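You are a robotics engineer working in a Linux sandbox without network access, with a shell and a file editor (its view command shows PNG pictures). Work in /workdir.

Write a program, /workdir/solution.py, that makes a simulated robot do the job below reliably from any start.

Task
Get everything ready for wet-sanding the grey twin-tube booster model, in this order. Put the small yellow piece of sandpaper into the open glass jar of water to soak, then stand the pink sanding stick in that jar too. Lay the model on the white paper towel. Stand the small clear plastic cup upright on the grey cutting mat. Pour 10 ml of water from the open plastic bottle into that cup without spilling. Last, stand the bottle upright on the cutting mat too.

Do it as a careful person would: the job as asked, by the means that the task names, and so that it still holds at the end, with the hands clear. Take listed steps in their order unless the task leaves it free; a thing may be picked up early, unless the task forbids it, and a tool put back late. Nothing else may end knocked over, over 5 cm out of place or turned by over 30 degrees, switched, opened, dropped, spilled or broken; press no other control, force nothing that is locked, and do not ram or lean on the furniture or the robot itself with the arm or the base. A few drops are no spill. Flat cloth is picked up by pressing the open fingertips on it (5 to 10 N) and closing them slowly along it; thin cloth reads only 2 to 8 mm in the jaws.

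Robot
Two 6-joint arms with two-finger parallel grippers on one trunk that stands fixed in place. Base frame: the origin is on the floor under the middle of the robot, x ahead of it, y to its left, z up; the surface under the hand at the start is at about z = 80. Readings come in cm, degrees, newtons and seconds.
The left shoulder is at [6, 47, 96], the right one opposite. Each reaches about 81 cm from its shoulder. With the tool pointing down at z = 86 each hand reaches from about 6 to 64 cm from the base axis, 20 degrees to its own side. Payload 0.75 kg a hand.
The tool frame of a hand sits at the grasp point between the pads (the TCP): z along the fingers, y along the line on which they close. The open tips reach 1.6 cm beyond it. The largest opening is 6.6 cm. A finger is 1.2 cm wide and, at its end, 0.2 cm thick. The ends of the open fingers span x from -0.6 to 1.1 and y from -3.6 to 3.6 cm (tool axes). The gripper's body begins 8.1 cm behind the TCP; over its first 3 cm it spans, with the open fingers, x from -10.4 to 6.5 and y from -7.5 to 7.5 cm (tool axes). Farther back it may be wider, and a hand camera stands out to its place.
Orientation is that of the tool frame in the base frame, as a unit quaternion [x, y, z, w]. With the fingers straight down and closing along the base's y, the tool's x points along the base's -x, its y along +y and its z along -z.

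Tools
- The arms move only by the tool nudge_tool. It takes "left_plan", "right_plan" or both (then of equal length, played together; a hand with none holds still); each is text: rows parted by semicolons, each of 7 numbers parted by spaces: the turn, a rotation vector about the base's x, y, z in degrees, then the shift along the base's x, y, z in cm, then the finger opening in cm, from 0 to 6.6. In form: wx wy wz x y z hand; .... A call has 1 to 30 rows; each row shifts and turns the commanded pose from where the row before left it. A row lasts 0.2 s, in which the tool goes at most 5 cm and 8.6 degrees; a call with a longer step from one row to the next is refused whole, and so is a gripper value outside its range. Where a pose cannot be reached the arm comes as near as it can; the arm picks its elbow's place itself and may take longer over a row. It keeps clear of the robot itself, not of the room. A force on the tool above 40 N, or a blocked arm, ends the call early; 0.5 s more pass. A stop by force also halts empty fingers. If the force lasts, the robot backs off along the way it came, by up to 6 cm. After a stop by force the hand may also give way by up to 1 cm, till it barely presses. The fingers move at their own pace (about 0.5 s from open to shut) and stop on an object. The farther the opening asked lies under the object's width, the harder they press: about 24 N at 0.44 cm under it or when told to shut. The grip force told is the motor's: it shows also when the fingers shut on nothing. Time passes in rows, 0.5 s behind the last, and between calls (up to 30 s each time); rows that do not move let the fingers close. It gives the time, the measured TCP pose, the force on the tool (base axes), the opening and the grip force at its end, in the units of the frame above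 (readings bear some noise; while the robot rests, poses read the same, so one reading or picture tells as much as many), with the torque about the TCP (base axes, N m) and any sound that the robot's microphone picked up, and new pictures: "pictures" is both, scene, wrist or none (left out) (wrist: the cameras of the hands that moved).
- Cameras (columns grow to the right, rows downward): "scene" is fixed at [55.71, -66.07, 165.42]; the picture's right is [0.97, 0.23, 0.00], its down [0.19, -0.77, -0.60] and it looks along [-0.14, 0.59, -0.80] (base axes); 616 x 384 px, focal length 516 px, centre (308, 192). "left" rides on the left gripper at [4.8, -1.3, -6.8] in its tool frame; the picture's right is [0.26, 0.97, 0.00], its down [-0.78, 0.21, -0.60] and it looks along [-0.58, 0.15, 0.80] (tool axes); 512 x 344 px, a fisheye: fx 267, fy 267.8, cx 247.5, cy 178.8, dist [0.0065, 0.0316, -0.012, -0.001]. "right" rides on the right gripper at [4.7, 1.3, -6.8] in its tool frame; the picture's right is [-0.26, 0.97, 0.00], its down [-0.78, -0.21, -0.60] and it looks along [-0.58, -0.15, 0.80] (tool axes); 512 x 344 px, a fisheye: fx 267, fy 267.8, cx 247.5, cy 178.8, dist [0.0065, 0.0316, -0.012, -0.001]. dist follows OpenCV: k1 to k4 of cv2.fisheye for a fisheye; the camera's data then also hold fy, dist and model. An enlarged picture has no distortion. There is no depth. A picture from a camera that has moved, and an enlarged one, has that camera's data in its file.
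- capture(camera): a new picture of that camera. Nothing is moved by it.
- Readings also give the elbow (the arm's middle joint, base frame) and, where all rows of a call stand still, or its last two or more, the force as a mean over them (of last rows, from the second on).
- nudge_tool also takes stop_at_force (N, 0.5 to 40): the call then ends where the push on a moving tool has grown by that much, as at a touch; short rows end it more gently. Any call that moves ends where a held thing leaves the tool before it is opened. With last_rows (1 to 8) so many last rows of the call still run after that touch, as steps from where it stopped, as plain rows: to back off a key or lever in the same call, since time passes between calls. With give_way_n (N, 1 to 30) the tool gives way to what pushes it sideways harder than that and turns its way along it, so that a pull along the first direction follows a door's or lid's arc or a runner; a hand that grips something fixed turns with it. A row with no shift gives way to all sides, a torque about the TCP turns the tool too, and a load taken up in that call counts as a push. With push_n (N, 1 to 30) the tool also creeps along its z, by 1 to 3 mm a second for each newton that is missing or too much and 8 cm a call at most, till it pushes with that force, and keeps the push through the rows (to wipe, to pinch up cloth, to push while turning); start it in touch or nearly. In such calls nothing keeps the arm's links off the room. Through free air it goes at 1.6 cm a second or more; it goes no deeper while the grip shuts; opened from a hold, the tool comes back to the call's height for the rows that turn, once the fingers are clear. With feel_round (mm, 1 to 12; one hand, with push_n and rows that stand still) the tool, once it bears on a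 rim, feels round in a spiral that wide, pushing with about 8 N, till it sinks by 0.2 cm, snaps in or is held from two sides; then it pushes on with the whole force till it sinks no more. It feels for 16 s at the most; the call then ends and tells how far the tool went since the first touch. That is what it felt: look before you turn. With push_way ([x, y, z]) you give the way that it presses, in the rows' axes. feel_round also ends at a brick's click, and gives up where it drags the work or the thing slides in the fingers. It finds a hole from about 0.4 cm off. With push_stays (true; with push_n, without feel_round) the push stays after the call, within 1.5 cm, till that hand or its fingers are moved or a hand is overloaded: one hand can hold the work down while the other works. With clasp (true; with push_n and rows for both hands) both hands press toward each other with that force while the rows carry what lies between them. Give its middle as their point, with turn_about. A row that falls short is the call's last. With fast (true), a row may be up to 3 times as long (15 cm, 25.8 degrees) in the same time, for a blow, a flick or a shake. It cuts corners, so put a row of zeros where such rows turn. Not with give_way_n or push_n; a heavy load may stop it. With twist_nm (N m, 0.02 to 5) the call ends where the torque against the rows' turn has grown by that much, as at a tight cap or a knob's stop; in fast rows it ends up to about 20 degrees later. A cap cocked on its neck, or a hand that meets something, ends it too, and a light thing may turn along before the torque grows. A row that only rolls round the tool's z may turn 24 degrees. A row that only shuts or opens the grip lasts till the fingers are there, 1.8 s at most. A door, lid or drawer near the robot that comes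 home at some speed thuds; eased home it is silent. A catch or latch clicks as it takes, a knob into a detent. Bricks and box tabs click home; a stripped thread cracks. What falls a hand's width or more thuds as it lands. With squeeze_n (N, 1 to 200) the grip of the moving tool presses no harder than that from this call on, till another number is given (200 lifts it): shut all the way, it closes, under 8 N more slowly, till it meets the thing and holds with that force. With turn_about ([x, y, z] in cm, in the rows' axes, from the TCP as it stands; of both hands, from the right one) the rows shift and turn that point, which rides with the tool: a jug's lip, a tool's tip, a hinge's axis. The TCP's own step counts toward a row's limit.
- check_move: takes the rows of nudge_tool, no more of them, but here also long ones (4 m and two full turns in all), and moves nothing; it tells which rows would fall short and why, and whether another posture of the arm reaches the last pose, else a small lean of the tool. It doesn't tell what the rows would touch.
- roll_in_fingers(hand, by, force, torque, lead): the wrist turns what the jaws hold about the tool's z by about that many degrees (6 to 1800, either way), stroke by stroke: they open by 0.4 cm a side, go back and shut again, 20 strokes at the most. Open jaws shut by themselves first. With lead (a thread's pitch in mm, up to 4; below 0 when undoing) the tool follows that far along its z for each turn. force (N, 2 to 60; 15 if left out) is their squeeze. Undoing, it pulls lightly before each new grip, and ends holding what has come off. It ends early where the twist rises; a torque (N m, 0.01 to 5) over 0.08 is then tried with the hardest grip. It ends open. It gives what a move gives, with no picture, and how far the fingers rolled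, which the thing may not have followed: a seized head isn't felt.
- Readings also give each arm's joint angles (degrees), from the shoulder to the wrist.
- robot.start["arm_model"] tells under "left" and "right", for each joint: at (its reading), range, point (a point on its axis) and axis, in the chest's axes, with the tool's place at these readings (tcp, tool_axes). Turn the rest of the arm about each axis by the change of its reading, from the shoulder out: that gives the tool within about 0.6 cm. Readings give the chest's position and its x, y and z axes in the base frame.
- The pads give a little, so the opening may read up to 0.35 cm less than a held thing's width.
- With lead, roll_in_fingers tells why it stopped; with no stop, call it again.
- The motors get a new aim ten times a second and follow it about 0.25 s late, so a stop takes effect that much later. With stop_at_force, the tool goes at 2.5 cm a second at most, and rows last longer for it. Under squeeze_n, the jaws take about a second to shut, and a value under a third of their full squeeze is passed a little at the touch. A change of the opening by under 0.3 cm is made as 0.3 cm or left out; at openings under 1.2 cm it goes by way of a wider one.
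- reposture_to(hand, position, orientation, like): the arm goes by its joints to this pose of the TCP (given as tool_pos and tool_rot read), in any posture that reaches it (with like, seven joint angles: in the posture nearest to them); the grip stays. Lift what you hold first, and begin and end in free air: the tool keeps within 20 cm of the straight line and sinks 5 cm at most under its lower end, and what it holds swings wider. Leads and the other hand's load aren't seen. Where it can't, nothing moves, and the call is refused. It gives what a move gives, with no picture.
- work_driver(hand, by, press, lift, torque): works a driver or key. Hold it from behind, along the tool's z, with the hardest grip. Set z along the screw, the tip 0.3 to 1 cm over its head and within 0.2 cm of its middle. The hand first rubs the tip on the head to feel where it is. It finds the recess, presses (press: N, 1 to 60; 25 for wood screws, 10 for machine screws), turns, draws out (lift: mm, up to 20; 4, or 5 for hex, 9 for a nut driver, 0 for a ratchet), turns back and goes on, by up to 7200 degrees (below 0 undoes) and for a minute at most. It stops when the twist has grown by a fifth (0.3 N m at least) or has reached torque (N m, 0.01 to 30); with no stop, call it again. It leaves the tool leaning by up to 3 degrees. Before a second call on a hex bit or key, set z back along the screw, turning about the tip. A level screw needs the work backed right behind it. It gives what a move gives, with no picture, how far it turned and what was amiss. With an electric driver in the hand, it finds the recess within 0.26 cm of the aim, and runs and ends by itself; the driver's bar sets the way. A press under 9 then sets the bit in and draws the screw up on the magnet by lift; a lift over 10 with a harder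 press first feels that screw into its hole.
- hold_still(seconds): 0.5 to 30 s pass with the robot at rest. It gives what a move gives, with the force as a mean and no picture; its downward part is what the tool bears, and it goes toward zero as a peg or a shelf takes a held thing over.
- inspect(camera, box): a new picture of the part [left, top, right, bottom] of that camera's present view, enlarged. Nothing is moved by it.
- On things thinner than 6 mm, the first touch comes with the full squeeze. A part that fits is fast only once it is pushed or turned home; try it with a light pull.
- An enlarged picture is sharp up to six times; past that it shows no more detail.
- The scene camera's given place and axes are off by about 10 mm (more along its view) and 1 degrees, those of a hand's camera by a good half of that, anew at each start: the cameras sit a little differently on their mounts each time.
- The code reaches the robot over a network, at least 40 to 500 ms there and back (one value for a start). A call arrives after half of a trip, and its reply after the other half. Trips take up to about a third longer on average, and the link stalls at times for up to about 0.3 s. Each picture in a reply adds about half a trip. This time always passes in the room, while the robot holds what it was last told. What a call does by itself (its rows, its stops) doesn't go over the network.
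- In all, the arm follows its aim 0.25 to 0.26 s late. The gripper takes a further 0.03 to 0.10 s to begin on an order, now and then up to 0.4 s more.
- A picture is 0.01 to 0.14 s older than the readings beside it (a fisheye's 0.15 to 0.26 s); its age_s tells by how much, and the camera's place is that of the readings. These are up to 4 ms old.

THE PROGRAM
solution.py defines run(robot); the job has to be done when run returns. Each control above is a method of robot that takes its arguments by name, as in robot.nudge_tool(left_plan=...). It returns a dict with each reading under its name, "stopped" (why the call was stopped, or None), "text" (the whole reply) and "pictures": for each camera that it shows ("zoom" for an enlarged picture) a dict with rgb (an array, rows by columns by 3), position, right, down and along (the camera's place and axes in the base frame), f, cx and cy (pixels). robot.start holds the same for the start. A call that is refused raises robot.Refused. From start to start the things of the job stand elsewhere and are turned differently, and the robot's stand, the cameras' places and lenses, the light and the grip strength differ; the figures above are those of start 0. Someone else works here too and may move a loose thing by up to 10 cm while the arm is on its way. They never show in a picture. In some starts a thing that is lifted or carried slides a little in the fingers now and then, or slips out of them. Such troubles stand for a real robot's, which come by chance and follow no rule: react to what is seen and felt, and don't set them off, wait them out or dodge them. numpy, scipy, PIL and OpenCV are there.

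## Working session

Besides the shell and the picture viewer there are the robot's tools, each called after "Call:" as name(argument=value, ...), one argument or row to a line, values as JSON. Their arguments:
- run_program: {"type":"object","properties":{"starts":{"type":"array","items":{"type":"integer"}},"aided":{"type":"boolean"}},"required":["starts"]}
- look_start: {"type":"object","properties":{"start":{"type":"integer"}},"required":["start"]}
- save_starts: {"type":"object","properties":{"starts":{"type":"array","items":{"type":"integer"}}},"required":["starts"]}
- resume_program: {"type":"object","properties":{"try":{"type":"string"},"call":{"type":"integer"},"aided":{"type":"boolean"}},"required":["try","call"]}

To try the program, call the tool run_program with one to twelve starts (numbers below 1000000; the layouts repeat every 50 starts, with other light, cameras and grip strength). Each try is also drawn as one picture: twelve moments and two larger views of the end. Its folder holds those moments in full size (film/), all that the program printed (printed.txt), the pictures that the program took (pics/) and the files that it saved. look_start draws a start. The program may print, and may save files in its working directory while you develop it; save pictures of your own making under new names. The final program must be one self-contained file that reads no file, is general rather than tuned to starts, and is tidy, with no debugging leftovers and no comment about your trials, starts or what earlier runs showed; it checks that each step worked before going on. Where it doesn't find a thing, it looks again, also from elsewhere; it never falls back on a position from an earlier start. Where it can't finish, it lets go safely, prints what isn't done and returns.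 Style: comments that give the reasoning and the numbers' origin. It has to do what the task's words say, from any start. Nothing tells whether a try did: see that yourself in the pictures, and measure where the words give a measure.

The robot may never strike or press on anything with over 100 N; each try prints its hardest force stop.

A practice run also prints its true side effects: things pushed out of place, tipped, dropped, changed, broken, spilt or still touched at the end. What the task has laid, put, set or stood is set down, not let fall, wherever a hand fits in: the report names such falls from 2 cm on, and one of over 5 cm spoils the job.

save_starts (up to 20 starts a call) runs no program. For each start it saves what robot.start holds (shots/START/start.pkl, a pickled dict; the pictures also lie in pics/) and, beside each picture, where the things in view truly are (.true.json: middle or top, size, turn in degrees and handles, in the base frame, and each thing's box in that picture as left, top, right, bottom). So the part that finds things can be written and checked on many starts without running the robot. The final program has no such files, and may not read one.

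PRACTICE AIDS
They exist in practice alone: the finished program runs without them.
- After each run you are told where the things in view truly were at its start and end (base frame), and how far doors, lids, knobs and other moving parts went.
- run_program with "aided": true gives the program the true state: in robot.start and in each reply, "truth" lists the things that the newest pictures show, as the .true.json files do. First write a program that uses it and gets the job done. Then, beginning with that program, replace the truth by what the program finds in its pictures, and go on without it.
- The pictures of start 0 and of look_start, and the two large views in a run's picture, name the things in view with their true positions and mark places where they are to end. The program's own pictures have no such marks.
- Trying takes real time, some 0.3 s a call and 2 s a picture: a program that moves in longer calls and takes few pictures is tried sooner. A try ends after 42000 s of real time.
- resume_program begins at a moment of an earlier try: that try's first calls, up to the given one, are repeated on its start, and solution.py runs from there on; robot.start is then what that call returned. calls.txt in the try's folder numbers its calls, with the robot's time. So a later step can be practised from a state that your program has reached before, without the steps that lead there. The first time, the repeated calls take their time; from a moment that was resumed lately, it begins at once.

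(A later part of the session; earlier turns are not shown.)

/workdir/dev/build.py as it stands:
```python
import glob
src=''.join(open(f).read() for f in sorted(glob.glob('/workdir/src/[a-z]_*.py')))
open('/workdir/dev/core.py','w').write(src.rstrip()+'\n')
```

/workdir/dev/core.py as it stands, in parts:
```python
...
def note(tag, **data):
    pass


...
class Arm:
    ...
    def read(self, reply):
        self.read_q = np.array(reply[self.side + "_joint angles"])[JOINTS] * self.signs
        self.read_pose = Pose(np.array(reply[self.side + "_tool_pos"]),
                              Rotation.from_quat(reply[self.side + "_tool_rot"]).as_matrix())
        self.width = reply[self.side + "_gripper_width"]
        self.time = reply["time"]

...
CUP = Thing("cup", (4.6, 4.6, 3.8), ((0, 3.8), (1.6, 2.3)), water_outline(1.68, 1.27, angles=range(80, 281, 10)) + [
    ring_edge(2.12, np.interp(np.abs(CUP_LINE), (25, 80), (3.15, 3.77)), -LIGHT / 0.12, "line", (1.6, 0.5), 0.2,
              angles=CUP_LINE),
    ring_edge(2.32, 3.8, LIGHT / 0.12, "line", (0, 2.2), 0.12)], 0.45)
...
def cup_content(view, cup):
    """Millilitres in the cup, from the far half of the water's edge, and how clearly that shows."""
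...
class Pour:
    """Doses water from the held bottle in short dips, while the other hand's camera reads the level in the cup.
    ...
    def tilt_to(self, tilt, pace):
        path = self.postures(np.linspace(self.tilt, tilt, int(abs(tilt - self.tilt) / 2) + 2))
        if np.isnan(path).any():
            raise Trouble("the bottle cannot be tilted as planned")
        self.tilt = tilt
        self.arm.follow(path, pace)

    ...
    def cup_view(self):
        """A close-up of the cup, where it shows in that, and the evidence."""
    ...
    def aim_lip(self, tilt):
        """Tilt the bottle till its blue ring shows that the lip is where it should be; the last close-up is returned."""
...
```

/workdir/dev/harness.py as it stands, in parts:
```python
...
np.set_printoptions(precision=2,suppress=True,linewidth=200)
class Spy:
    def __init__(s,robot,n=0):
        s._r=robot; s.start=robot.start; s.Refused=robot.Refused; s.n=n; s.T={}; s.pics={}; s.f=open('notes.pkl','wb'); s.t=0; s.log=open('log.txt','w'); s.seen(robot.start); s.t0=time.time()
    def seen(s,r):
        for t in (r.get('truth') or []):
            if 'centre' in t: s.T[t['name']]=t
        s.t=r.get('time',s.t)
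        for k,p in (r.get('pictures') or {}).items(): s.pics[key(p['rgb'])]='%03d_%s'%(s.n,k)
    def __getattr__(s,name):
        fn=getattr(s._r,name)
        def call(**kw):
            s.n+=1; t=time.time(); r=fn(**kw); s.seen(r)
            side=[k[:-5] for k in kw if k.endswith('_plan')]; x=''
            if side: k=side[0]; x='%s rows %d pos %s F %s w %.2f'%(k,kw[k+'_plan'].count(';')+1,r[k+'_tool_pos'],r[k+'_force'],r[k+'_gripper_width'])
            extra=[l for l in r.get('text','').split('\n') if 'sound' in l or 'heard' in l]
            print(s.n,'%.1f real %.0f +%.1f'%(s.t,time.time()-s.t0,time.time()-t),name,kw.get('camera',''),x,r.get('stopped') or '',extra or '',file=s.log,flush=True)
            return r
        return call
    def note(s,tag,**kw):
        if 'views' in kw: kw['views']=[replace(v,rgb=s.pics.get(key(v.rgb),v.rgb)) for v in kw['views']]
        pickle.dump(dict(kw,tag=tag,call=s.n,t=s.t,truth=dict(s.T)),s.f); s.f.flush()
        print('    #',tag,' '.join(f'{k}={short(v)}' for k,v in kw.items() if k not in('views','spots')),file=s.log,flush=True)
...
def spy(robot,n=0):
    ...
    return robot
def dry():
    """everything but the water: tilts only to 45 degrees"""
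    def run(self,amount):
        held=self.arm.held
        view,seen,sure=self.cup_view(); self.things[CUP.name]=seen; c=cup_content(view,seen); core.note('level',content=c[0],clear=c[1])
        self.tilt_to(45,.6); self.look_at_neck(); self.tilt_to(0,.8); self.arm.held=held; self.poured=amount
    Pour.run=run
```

```bash
cd /workdir; cat src/c_arm.py src/e_things.py
```

```text
# ---------------------------------------------------------------- one arm

JOINTS = [0, 1, 3, 4, 5, 6]  # the third of the seven read joints is fixed
WIDE_OPEN = 6.6
TIP = 1.6  # the fingertips' reach beyond the TCP
# A finger's cross-sections, measured on pictures of the hand: tool z, the inner and the outer face
# from the pad's plane, least and greatest x.
FINGER = np.array([[-6, 0.5, 2.8, -3.2, 3.0], [-4, 0.5, 2.5, -2.2, 2.4], [-2, 0.1, 1.7, -1.4, 1.7],
                   [0, 0.0, 0.9, -0.5, 1.2], [TIP, 0.0, 0.2, 0.0, 0.8]])
# The boxes behind the fingers, likewise: the rail, the block on its side, the camera, the wrist.
HAND_BOXES = [[(-3.3, 3), (-7.5, 7.5), (-10.8, -7)], [(-11.2, -4), (-2.4, 2.4), (-13.7, -9.5)],
              [(4, 6.5), (-2.6, 2.6), (-9.3, -7)], [(-2.6, 2.6), (-2.6, 2.6), (-22, -11)]]
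FOREARM_RADIUS = 3.5


def box_points(ranges, spacing=2.0):
    return combinations(*(np.linspace(a, b, int((b - a) / spacing) + 2) for a, b in ranges)).T


def finger_points(opening):
    heights = np.linspace(-6, TIP, 9)
    sections = np.array([np.interp(heights, FINGER[:, 0], column) for column in FINGER.T]).T
    return np.array([(x, side * (opening / 2 + y), z) for z, inner, outer, low, high in sections
                     for side in (-1, 1) for y in (inner, outer) for x in (low, (low + high) / 2, high)])


HAND_POINTS = np.vstack([box_points(box) for box in HAND_BOXES])


class Arm:
    """Kinematics, calibration and motion of one arm.

    Joint angles here are the true ones (reading plus calibrated offset), with the left arm's mirrored
    signs undone: waist, shoulder, elbow, forearm roll, wrist bend, tool roll.
    """

    def __init__(self, robot, side):
        self.robot, self.side = robot, side
        model = robot.start["arm_model"][side]
        self.outward = 1 if side == "left" else -1
        self.signs = np.array([-self.outward, 1, 1, -self.outward, 1, -self.outward])
        shoulder, elbow, wrist = np.array(model["point"])[[1, 3, 5]]
        self.shoulder = shoulder + np.round(robot.start["chest position"], 1)
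        self.lengths = norm(np.diff([shoulder, elbow, wrist, model["tcp"]], axis=0))
        self.crook = np.degrees(np.arccos(unit(elbow - shoulder)[2])) - model["at"][1]
        self.limits = np.array(model["range"])[JOINTS]
        self.offsets = np.zeros(6)  # true joint angles less their readings
        self.mount = np.zeros(6)    # the hand camera's true pose in its given one
        self.extra_lead = np.zeros((2, 6))  # learnt on the way, see leads()
        self.opening = WIDE_OPEN
        self.held = None            # the thing in the fingers, posed in the tool frame
        self.read(robot.start)
        self.aim = self.q - self.offsets
        self.lens = View.of(robot.start["pictures"][side])
        self.camera = self.read_pose.inverse() @ self.lens.pose  # in the tool frame
        self.unhidden = np.ones(self.lens.rgb.shape[:2], np.uint8)  # the pixels that open fingers leave free
        fingers = finger_points(WIDE_OPEN)
        for finger in (fingers[fingers[:, 1] < 0], fingers[fingers[:, 1] > 0]):
            pixels = self.lens.pixel(self.read_pose.place(finger)).round().astype(np.int32)
            cv2.fillConvexPoly(self.unhidden, cv2.convexHull(pixels), 0)

    # -- kinematics

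    def links(self, q):
        """Elbow, wrist and tool pose for joint angles (or a stack of them)."""
        waist = spin(2, q[..., 0])
        upper, fore = waist @ spin(1, q[..., 1] + self.crook), waist @ spin(1, q[..., 1] + q[..., 2])
        axes = fore @ spin(2, q[..., 3]) @ spin(1, q[..., 4]) @ spin(2, q[..., 5])
        elbow = self.shoulder + self.lengths[0] * upper[..., 2]
        wrist = elbow + self.lengths[1] * fore[..., 2]
        return elbow, wrist, Pose(wrist + self.lengths[2] * axes[..., 2], axes)

    def tool(self, q):
        return self.links(q)[2]

    def solve(self, pose):
        """Joint angles for a tool pose (or a stack), elbow up and wrist bend positive; NaN out of reach."""
        upper, fore, hand = self.lengths
        wrist = pose.p - hand * pose.R[..., 2] - self.shoulder
        cosine = (norm(wrist) ** 2 - upper ** 2 - fore ** 2) / (2 * upper * fore)
        bend = np.arccos(np.where(np.abs(cosine) <= 1, cosine, np.nan))
        rise = (np.arctan2(norm(wrist[..., :2]), wrist[..., 2])
                - np.arctan2(fore * np.sin(bend), upper + fore * np.cos(bend)))
        waist, pitch, shoulder = azimuth(wrist), np.degrees(rise + bend), np.degrees(rise) - self.crook
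        rest = np.swapaxes(spin(2, waist) @ spin(1, pitch), -1, -2) @ pose.R
        return np.stack([waist, shoulder, pitch - shoulder, azimuth(rest[..., 2]),
                         np.degrees(np.arccos(np.clip(rest[..., 2, 2], -1, 1))),
                         np.degrees(np.arctan2(rest[..., 2, 1], -rest[..., 2, 0]))], -1)

    def ease(self, q):
        """Degrees to the nearest joint limit, stretched elbow or straight wrist; below 0 is no use.

        Near the last two, small tool moves need big joint moves and friction reads as a large force.
        """
        room = np.minimum(q - self.limits[:, 0], self.limits[:, 1] - q).min(-1) - 12
        return np.nan_to_num(np.minimum(room, np.minimum(q[..., 2] - self.crook - 26, q[..., 4] - 11)), nan=-99)

    def body(self, q):
        """Points on the hand behind the fingers and on the forearm's underside and flanks."""
        elbow, wrist, tool = self.links(q)
        spine = elbow[..., None, :] + np.linspace(0.2, 1, 9)[:, None] * (wrist - elbow)[..., None, :]
        aside = unit(np.cross(wrist - elbow, UP))[..., None, :]
        return np.concatenate([tool.place(HAND_POINTS)]
                              + [spine + FOREARM_RADIUS * way for way in (aside, -aside, -UP)], -2)

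    def outline(self, q):
        """Points on hand, fingers, forearm and load, for one posture or a stack."""
        tool = self.tool(q)
        parts = [self.body(q), tool.place(finger_points(WIDE_OPEN))]
        return np.concatenate(parts + ([tool.place(self.held.points)] if self.held else []), -2)

    def sees(self, poses, points):
        """For each tool pose, the share of the points that its camera would show."""
        pixels = self.lens.project((poses @ self.camera).inverse().place(points))
        return cv2.remap(self.unhidden, pixels.astype(np.float32), None, cv2.INTER_NEAREST).mean(1)

    # -- readings

    def read(self, reply):
        self.read_q = np.array(reply[self.side + "_joint angles"])[JOINTS] * self.signs
        self.read_pose = Pose(np.array(reply[self.side + "_tool_pos"]),
                              Rotation.from_quat(reply[self.side + "_tool_rot"]).as_matrix())
        self.width = reply[self.side + "_gripper_width"]
        self.time = reply["time"]

    def correction(self, read_q, offsets):
        """The rigid move from where the hand is read to where it truly is."""
        return self.tool(read_q + offsets) @ self.tool(read_q).inverse()

    @property
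    def pose(self):
        return self.correction(self.read_q, self.offsets) @ self.read_pose

    @property
    def hold(self):
        """The tool's pose in the frame of the thing that it holds."""
        return self.held.pose.inverse()

    @property
    def load(self):
        """The held thing, posed in the base frame."""
        return self.held.at(self.pose @ self.held.pose)

    @property
    def q(self):
        """True joint angles. They are read to 0.1 degrees only; the finer tool position trims them."""
        trim = np.linalg.lstsq(self.jacobian(self.read_q)[:3], self.read_pose.p - self.tool(self.read_q).p,
                               rcond=None)[0]
        return self.read_q + self.offsets + trim

    def jacobian(self, q):
        """Tool shift (cm) and turn (degrees) for one degree of each joint."""
        here, there = self.tool(q), self.tool(q + 0.01 * np.eye(6))
        return np.hstack([there.p - here.p, turn_vector(there.R @ here.R.T)]).T / 0.01

    def true_view(self, view, read_q=None):
        """A picture of the hand camera, posed as the calibration says."""
        correction = self.correction(self.read_q if read_q is None else read_q, self.offsets)
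        return replace(view, pose=correction @ view.pose @ small_pose(self.mount))

    # -- motion

    def send(self, aims, **options):
        """Play these joint aims, one a row, as the tool steps that nudge_tool takes."""
        poses = self.tool(np.vstack([self.aim, aims]))
        rows = []
        for k in range(len(aims)):
            step = np.r_[turn_vector(poses.R[k + 1] @ poses.R[k].T), poses.p[k + 1] - poses.p[k]]
            parts = int(max(norm(step[:3]) / 8.4, norm(step[3:]) / 4.9)) + 1  # a row's limits
            rows += [" ".join(f"{v:.4f}" for v in (*step / parts, self.opening))] * parts
        calls = -(-len(rows) // 30)
        for chunk in np.array_split(rows, calls):
            reply = self.robot.nudge_tool(**{self.side + "_plan": "; ".join(chunk)}, **options)
            self.read(reply)
            if reply["stopped"]:
                self.aim = self.q - self.offsets
                raise Trouble(f"the {self.side} arm was stopped: {reply['stopped']}")
        self.aim = aims[-1]
        return reply

    def leads(self, q):
        """How far the aim must lead each joint to move it down (first row) or up its scale.

        Measured over many moves. Friction grows with the load, so lifting the shoulder takes a lead in
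        proportion to the hand's reach, while in lowering it friction and weight cancel.
        """
        _, wrist, tool = self.links(q)
        reach = norm(((wrist + tool.p) / 2 - self.shoulder)[:2])
        return self.extra_lead + [[-0.2, -0.053 * reach, -1.05, -0.25, -0.3, -0.25],
                                  [0.2, 0.0, 0.25, 0.25, 0.25, 0.25]]

    def follow(self, path, pace=1.0, free=True, **options):
        """Move along a path of joint angles, leading each joint by its dead band.

        At pace 1 a row goes 3 cm or 6 degrees. In free air the miss at the end corrects the leads, but by
        no more than friction varies: a hand that was held up would wind them up without end.
        """
        start, each = self.q, np.arange(6)
        path = np.vstack([start, path[1:]])
        shifts = norm(np.diff(self.tool(path).p, axis=0))
        clock = np.r_[0, np.cumsum(np.maximum(shifts / 3, np.abs(np.diff(path, axis=0)).max(1) / 6) + 1e-6)]
        # Set off and arrive gently, so that water does not slop and nothing overshoots.
        share = np.linspace(0, 1, int(1.4 * clock[-1] / pace) + 2)
        share -= 0.1 * np.sin(2 * np.pi * share)
        wanted = np.stack([np.interp(share * clock[-1], clock, joint) for joint in path.T], 1)
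        lead, stuck, aims = self.aim - (start - self.offsets), start, []
        moved, rising = np.zeros(6, bool), np.zeros(6, int)
        for q in wanted[1:]:
            moves = np.abs(q - stuck) > 0.05
            moved, rising = moved | moves, np.where(moves, q > stuck, rising)
            stuck = np.where(moves, q, stuck)
            aims.append(q - self.offsets + np.where(moved, self.leads(q)[rising, each], lead))
        reply = self.send(np.array(aims), **options)
        if free:
            self.extra_lead[rising, each] += 0.5 * np.clip(wanted[-1] - self.q, -1.0, 1.0) * moved
            self.extra_lead = np.clip(self.extra_lead, -0.7, 0.7)
        return reply

    def line(self, goal, pace=1.0, **options):
        """Move the tool straight to a pose."""
        path = self.solve(self.pose.toward(goal))
        if np.isnan(path).any() or np.abs(np.diff(path, axis=0)).max() > 25:
            raise Trouble(f"the {self.side} arm cannot go straight on from here")
        return self.follow(path, pace, **options)

    def settle(self, goal, within=0.1, tries=6):
        """Trim the tool onto a pose that it is already near; the miss that remains is returned."""
        for _ in range(tries):
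            if norm(goal.p - self.pose.p) < within and norm(turn_vector(goal.R @ self.pose.R.T)) < 12 * within:
                break
            self.line(goal)
        return norm(goal.p - self.pose.p)

    def grip(self, opening, rows=3, **options):
        self.opening = opening
        self.send(np.tile(self.aim, (rows, 1)), **options)
        return self.width

    def reposture(self, q):
        """Go to a posture by the joints. That also makes the commanded pose known exactly."""
        aim = q - self.offsets
        goal = self.tool(aim)
        like = np.zeros(7)
        like[JOINTS] = aim * self.signs
        try:
            self.read(self.robot.reposture_to(hand=self.side, position=goal.p.tolist(), like=like.tolist(),
                                              orientation=Rotation.from_matrix(goal.R).as_quat().tolist()))
        except self.robot.Refused as refusal:
            raise Trouble(f"the {self.side} arm cannot change its posture: {refusal}") from refusal
        self.aim = aim

    def rest(self, **options):
        """Let the arm come to rest, as a picture lags the readings."""
        return self.send(self.aim[None], **options)

    def picture(self):
        return View.of(self.rest(pictures="wrist")["pictures"][self.side])


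# ---------------------------------------------------------------- the things

@dataclass
class Thing:
    """A box, or a round thing with that profile (heights, radii). Its frame is at the middle of its foot."""
    name: str
    size: tuple
    profile: tuple = None
    outline: list = None
    sure: float = 0.45  # the evidence for its outline from which on it counts as seen
    pose: Pose = None

    def at(self, pose):
        return replace(self, pose=pose)

    @property
    def height(self):
        return self.size[2]

    @property
    def middle(self):
        return self.pose.p + self.pose.R[:, 2] * self.height / 2

    def sight(self, view):
        """The direction in which a camera sees its outline."""
        return unit(self.pose.place(self.outline[0].points).mean(0) - view.pose.p)

    @property
    def turning(self):
        """The turn that moves its outline by about a centimetre; 0 if it is round."""
        return 0 if self.profile else np.degrees(2.4 / self.size[0])

    def distance(self, points):
        half = np.array(self.size) / 2
        local = np.abs((points - self.middle) @ self.pose.R)
        beyond = (np.stack([norm(local[..., :2]), local[..., 2]], -1) - half[1:]) if self.profile else local - half
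        return norm(np.maximum(beyond, 0)) + np.minimum(beyond.max(-1), 0)

    @property
    def points(self):
        """Points all over it, in the frame that its pose is given in."""
        length, width, height = self.size
        if self.profile:
            heights = np.linspace(0, height, int(height / 2) + 2)
            local = np.vstack([np.zeros(3)] + [circle(np.interp(z, *self.profile), z, 10) for z in heights])
        else:
            local = box_points([(-length / 2, length / 2), (-width / 2, width / 2), (0, height)])
        return self.pose.place(local)

    def strayed(self, other):
        """How far its farthest point lies from where the other sighting has it."""
        return norm(self.points - other.points).max()


# All sizes were measured on the things themselves. The colour changes that count as clear are about a third
# of those that they show against the bench.
JAR_MOUTH = 2.5     # inner radius
JAR_FLOOR = 0.45    # thickness
JAR_WATER = 3.9
TUBE_RADIUS = 1.5
TUBE_OFFSET = 2.22  # from the model's middle line to either tube's axis
TUBE_HEIGHT = 1.6   # of the axes; one end rests on its wider skirt
RING = np.array([0, 0, 15.2])  # middle of the blue ring that the cap left on the bottle's neck
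LIP = np.array([1.3, 0, 16.3])  # where water leaves a bottle that is tilted toward its x
LABEL_TOP = 9.8
CUP_INSIDE = ((0, 3.8), (1.44, 2.15))  # heights and inner radii
BOTTLE_INSIDE = ((0, 10.5, 14.5, 16.3), (3.0, 3.0, 1.27, 1.27))

PAPER = Thing("sandpaper", (4.8, 3.3, 0.5), None, box_outline(4.8, 3.3, 0.15, YELLOW / 0.35), 0.55)
FOLDED_PAPER = Thing(PAPER.name, (4.8, 1.2, 1.5), None, box_outline(4.8, 1.9, 0.4, YELLOW / 0.35), 0.4)
STICK = Thing("sanding stick", (14.0, 1.9, 0.8), None, box_outline(14.0, 1.9, 0.4, PINK / 0.1, thickness=0.8), 0.5)
# The towel is always a tenth lighter than the bench and a hundredth greener; most other edges are far stronger.
TOWEL = Thing("paper towel", (28.0, 15.5, 0.3), None, box_outline(28.0, 15.5, 0.1, LIGHT / 0.09, "faint")
              + box_outline(28.0, 15.5, 0.1, -PINK / 0.02, "faint"), 0.45)
# Seen somewhat from the side, as it always is, a tube looks a little wider than it is. The gap is in shadow.
# On the towel the tubes hardly differ in lightness from their own shadow, but they are bluer.
MODEL = Thing("model", (22.2, 7.5, 3.3), None, [
    side_edges(9.5, TUBE_OFFSET + 1.04 * TUBE_RADIUS, TUBE_HEIGHT, 10, LIGHT / 0.12, "any", (0.4, 1)),
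    side_edges(9.5, TUBE_OFFSET + 1.04 * TUBE_RADIUS, TUBE_HEIGHT, 10, -YELLOW / 0.02, weight=(1, 0.3)),
    side_edges(9.5, TUBE_OFFSET - 1.04 * TUBE_RADIUS, TUBE_HEIGHT, 10, -LIGHT / 0.25, weight=(0.7, 1.5)),
    side_edges(9.5, TUBE_OFFSET - 1.04 * TUBE_RADIUS, TUBE_HEIGHT, 10, YELLOW / 0.02, weight=(0.7, 0.3)),
    end_edges(TUBE_OFFSET, 11.1, TUBE_HEIGHT + 1.4, 2, LIGHT / 0.2, "any", (0.3, 0.6)),
    end_edges(TUBE_OFFSET, 11.1, TUBE_HEIGHT + 1.4, 2, -YELLOW / 0.02, weight=(0.4, 0.1))], 0.48)
JAR = Thing("jar", (6.0, 6.0, 7.4), ((0, 6.1, 6.6, 7.4), (3.0, 3.0, 2.75, 2.75)),
            water_outline(2.8, JAR_WATER) + [ring_edge(2.62, 7.35, TINT / 0.015, "line", 0.6, 0.3)], 0.5)
# The cup has some water in it already, of which the far edge shows best. Its wall shows as a dark line, inside
# the rim at the sides and under it in front. Against the mat the rim itself is a light line.
CUP_LINE = np.arange(-120, 121, 10)
CUP = Thing("cup", (4.6, 4.6, 3.8), ((0, 3.8), (1.6, 2.3)), water_outline(1.68, 1.27, angles=range(80, 281, 10)) + [
    ring_edge(2.12, np.interp(np.abs(CUP_LINE), (25, 80), (3.15, 3.77)), -LIGHT / 0.12, "line", (1.6, 0.5), 0.2,
              angles=CUP_LINE),
    ring_edge(2.32, 3.8, LIGHT / 0.12, "line", (0, 2.2), 0.12)], 0.45)
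BOTTLE = Thing("bottle", (6.2, 6.2, 16.3), ((0, 10.5, 14.5, 16.3), (3.1, 3.1, 1.4, 1.4)),
               [ring_edge(1.5, RING[2], -YELLOW / 0.25, "line", width=0.4)], 0.5)
ARM_BASE = Thing("arm base", (20.0, 20.0, 20.0), ((0, 20), (10, 10)))
STAND = Thing("robot's stand", (60.0, 120.0, 3.4), pose=flat_pose(-10.7, 0, TABLE))  # it is higher than the bench


def paper_in_water(view, jar):
    """The points in the jar's water at which the picture shows sandpaper, and the share of all its yellow
    that lies there.
    """
    yellow, light = channel(view, YELLOW, 1.5), channel(view, LIGHT, 1.5)
    mask = (yellow > np.median(yellow) + 0.4) & (light < np.median(light) + 0.1) & (light > np.log(FINGER_GREY))
    water = view.silhouette(jar.pose.place(np.vstack([circle(3.0, 0), circle(3.0, JAR_WATER + 0.5)])))
    grid = jar.pose.p + 1.5 * UP + plane_grid(2.8, 2.8, 0.2)
    spots = grid[(view.sample(mask.astype(np.float32), grid) > 0.5) & (jar.distance(grid) < -0.2)]
    return spots, (mask & water).sum() / max(mask.sum(), 1)


# ---------------------------------------------------------------- water levels

def tint_steps(view, inside, outside, sigma):
    """From -1 to 1: how much more like water the picture is at the first points than at the second."""
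    tint = channel(without_blue(view), TINT / 0.03, sigma * view.focal[0] / norm(inside.mean((0, 1)) - view.pose.p))
    shown = view.inside(view.pixel(inside)) & view.inside(view.pixel(outside))
    return np.nan_to_num(soften(view.sample(tint, inside) - view.sample(tint, outside))) * shown


def cup_content(view, cup):
    """Millilitres in the cup, from the far half of the water's edge, and how clearly that shows."""
    levels = np.arange(0.6, 3.5, 0.02)
    outward = heading(azimuth(cup.pose.p - view.pose.p) + np.arange(-70, 71, 4))
    edge = cup.pose.p + np.interp(levels, *CUP_INSIDE)[:, None, None] * outward + levels[:, None, None] * UP
    score = tint_steps(view, edge - 0.09 * outward, edge + 0.09 * outward, 0.05).mean(1)
    level = levels[score.argmax()]
    bottom, top = np.interp([0, level], *CUP_INSIDE)
    return np.pi * level * (bottom ** 2 + bottom * top + top ** 2) / 3, score.max()


def bottle_interior():
    cells = combinations(*[np.arange(-2.9, 3, 0.2)] * 2, np.arange(0.3, BOTTLE.height, 0.2)).T
    return cells[norm(cells[:, :2]) < np.interp(cells[:, 2], *BOTTLE_INSIDE)] - LIP


BOTTLE_CELLS = bottle_interior()
BRIM_TILTS = np.arange(30, 101)
BRIM_CELLS = np.array([(BOTTLE_CELLS @ spin(1, tilt)[2] < 0).sum() for tilt in BRIM_TILTS])


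def tilt_to_brim(view, bottle):
    """Degrees that a tilted bottle lacks before its water reaches the lip, from the waterline in its
    shoulder, and how clearly that line shows.
    """
    tilt, toward = np.degrees(np.arccos(bottle.R[2, 2])), azimuth(bottle.R[:, 2])
    pose, up = Pose(bottle.p, spin(2, toward) @ spin(1, tilt)), spin(1, tilt)[2]
    # For each depth of the surface under the lip: where it meets the wall, at each angle round the bottle.
    depths, around = np.arange(0.1, 7, 0.04), heading(np.arange(-72, 73, 6))
    along = np.arange(LABEL_TOP + 0.3, RING[2] - 0.8, 0.02)
    wall = around[:, None] * np.interp(along, *BOTTLE_INSIDE)[:, None] + along[:, None] * UP
    index = np.array([np.searchsorted((line - LIP) @ up, -depths) for line in wall]).T
    crossed = (index > 0) & (index < len(along))
    edge = pose.place(wall[np.arange(len(around)), np.minimum(index, len(along) - 1)])
    outward = unit(np.cross(np.gradient(edge, axis=1), UP))
    outward *= np.sign(outward[:, len(around) // 2] @ pose.R[:, 2])[:, None, None]
    score = (tint_steps(view, edge - 0.2 * outward, edge + 0.2 * outward, 0.1) * crossed).sum(1) / (crossed.sum(1) + 5)
    cells = (BOTTLE_CELLS @ up < -depths[score.argmax()]).sum()
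    return np.interp(-cells, -BRIM_CELLS, BRIM_TILTS) - tilt, score.max()


def millilitres_per_degree(tilt):
    """How much more leaves a brimming bottle for each further degree."""
    return np.interp(tilt, BRIM_TILTS, -np.convolve(np.gradient(BRIM_CELLS), np.ones(5) / 5, "same")) * 0.2 ** 3
```

```bash
cd /workdir/dev; python3 - <<'E'
s=open('harness.py').read()
s=s.replace("""            s.n+=1; t=time.time(); r=fn(**kw); s.seen(r)
""","""            if time.time()-s.t0>LIMIT: print('OUT OF REAL TIME',file=s.log,flush=True); raise KeyboardInterrupt
            s.n+=1; t=time.time(); r=fn(**kw); s.seen(r)
""")
s=s.replace("class Spy:","LIMIT=7200\nclass Spy:")
s=s[:s.index("def dry():")]+'''def dry():
    """everything but the water: tilts only to 45 degrees"""
    def run(self,amount):
        held=self.arm.held
        view,seen,sure=self.cup_view(); self.things[CUP.name]=seen; c=cup_content(view,seen); core.note('level',content=c[0],clear=c[1])
        self.aim_lip(45); self.tilt_to(0,.8); self.arm.held=held; self.poured=amount
    Pour.run=run
'''
open('harness.py','w').write(s)
E
python3 build.py; cat > ../solution.py <<'E'
import sys; sys.path.insert(0,'/workdir/dev')
import core, harness
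def run(robot):
    core.run(harness.spy(robot))
E
cp -r ../src old/src_022; nproc; free -g; ls ../runs | tail -15
```

```text
2
               total        used        free      shared  buff/cache   available
Mem:               3           0           3           0           0           3
Swap:              0           0           0
020_start11
020_start29
020_start3
021_start0
021_start1
021_start10
021_start11
021_start17
021_start2
021_start27
021_start29
021_start4
021_start5
021_start6
021_start8
```

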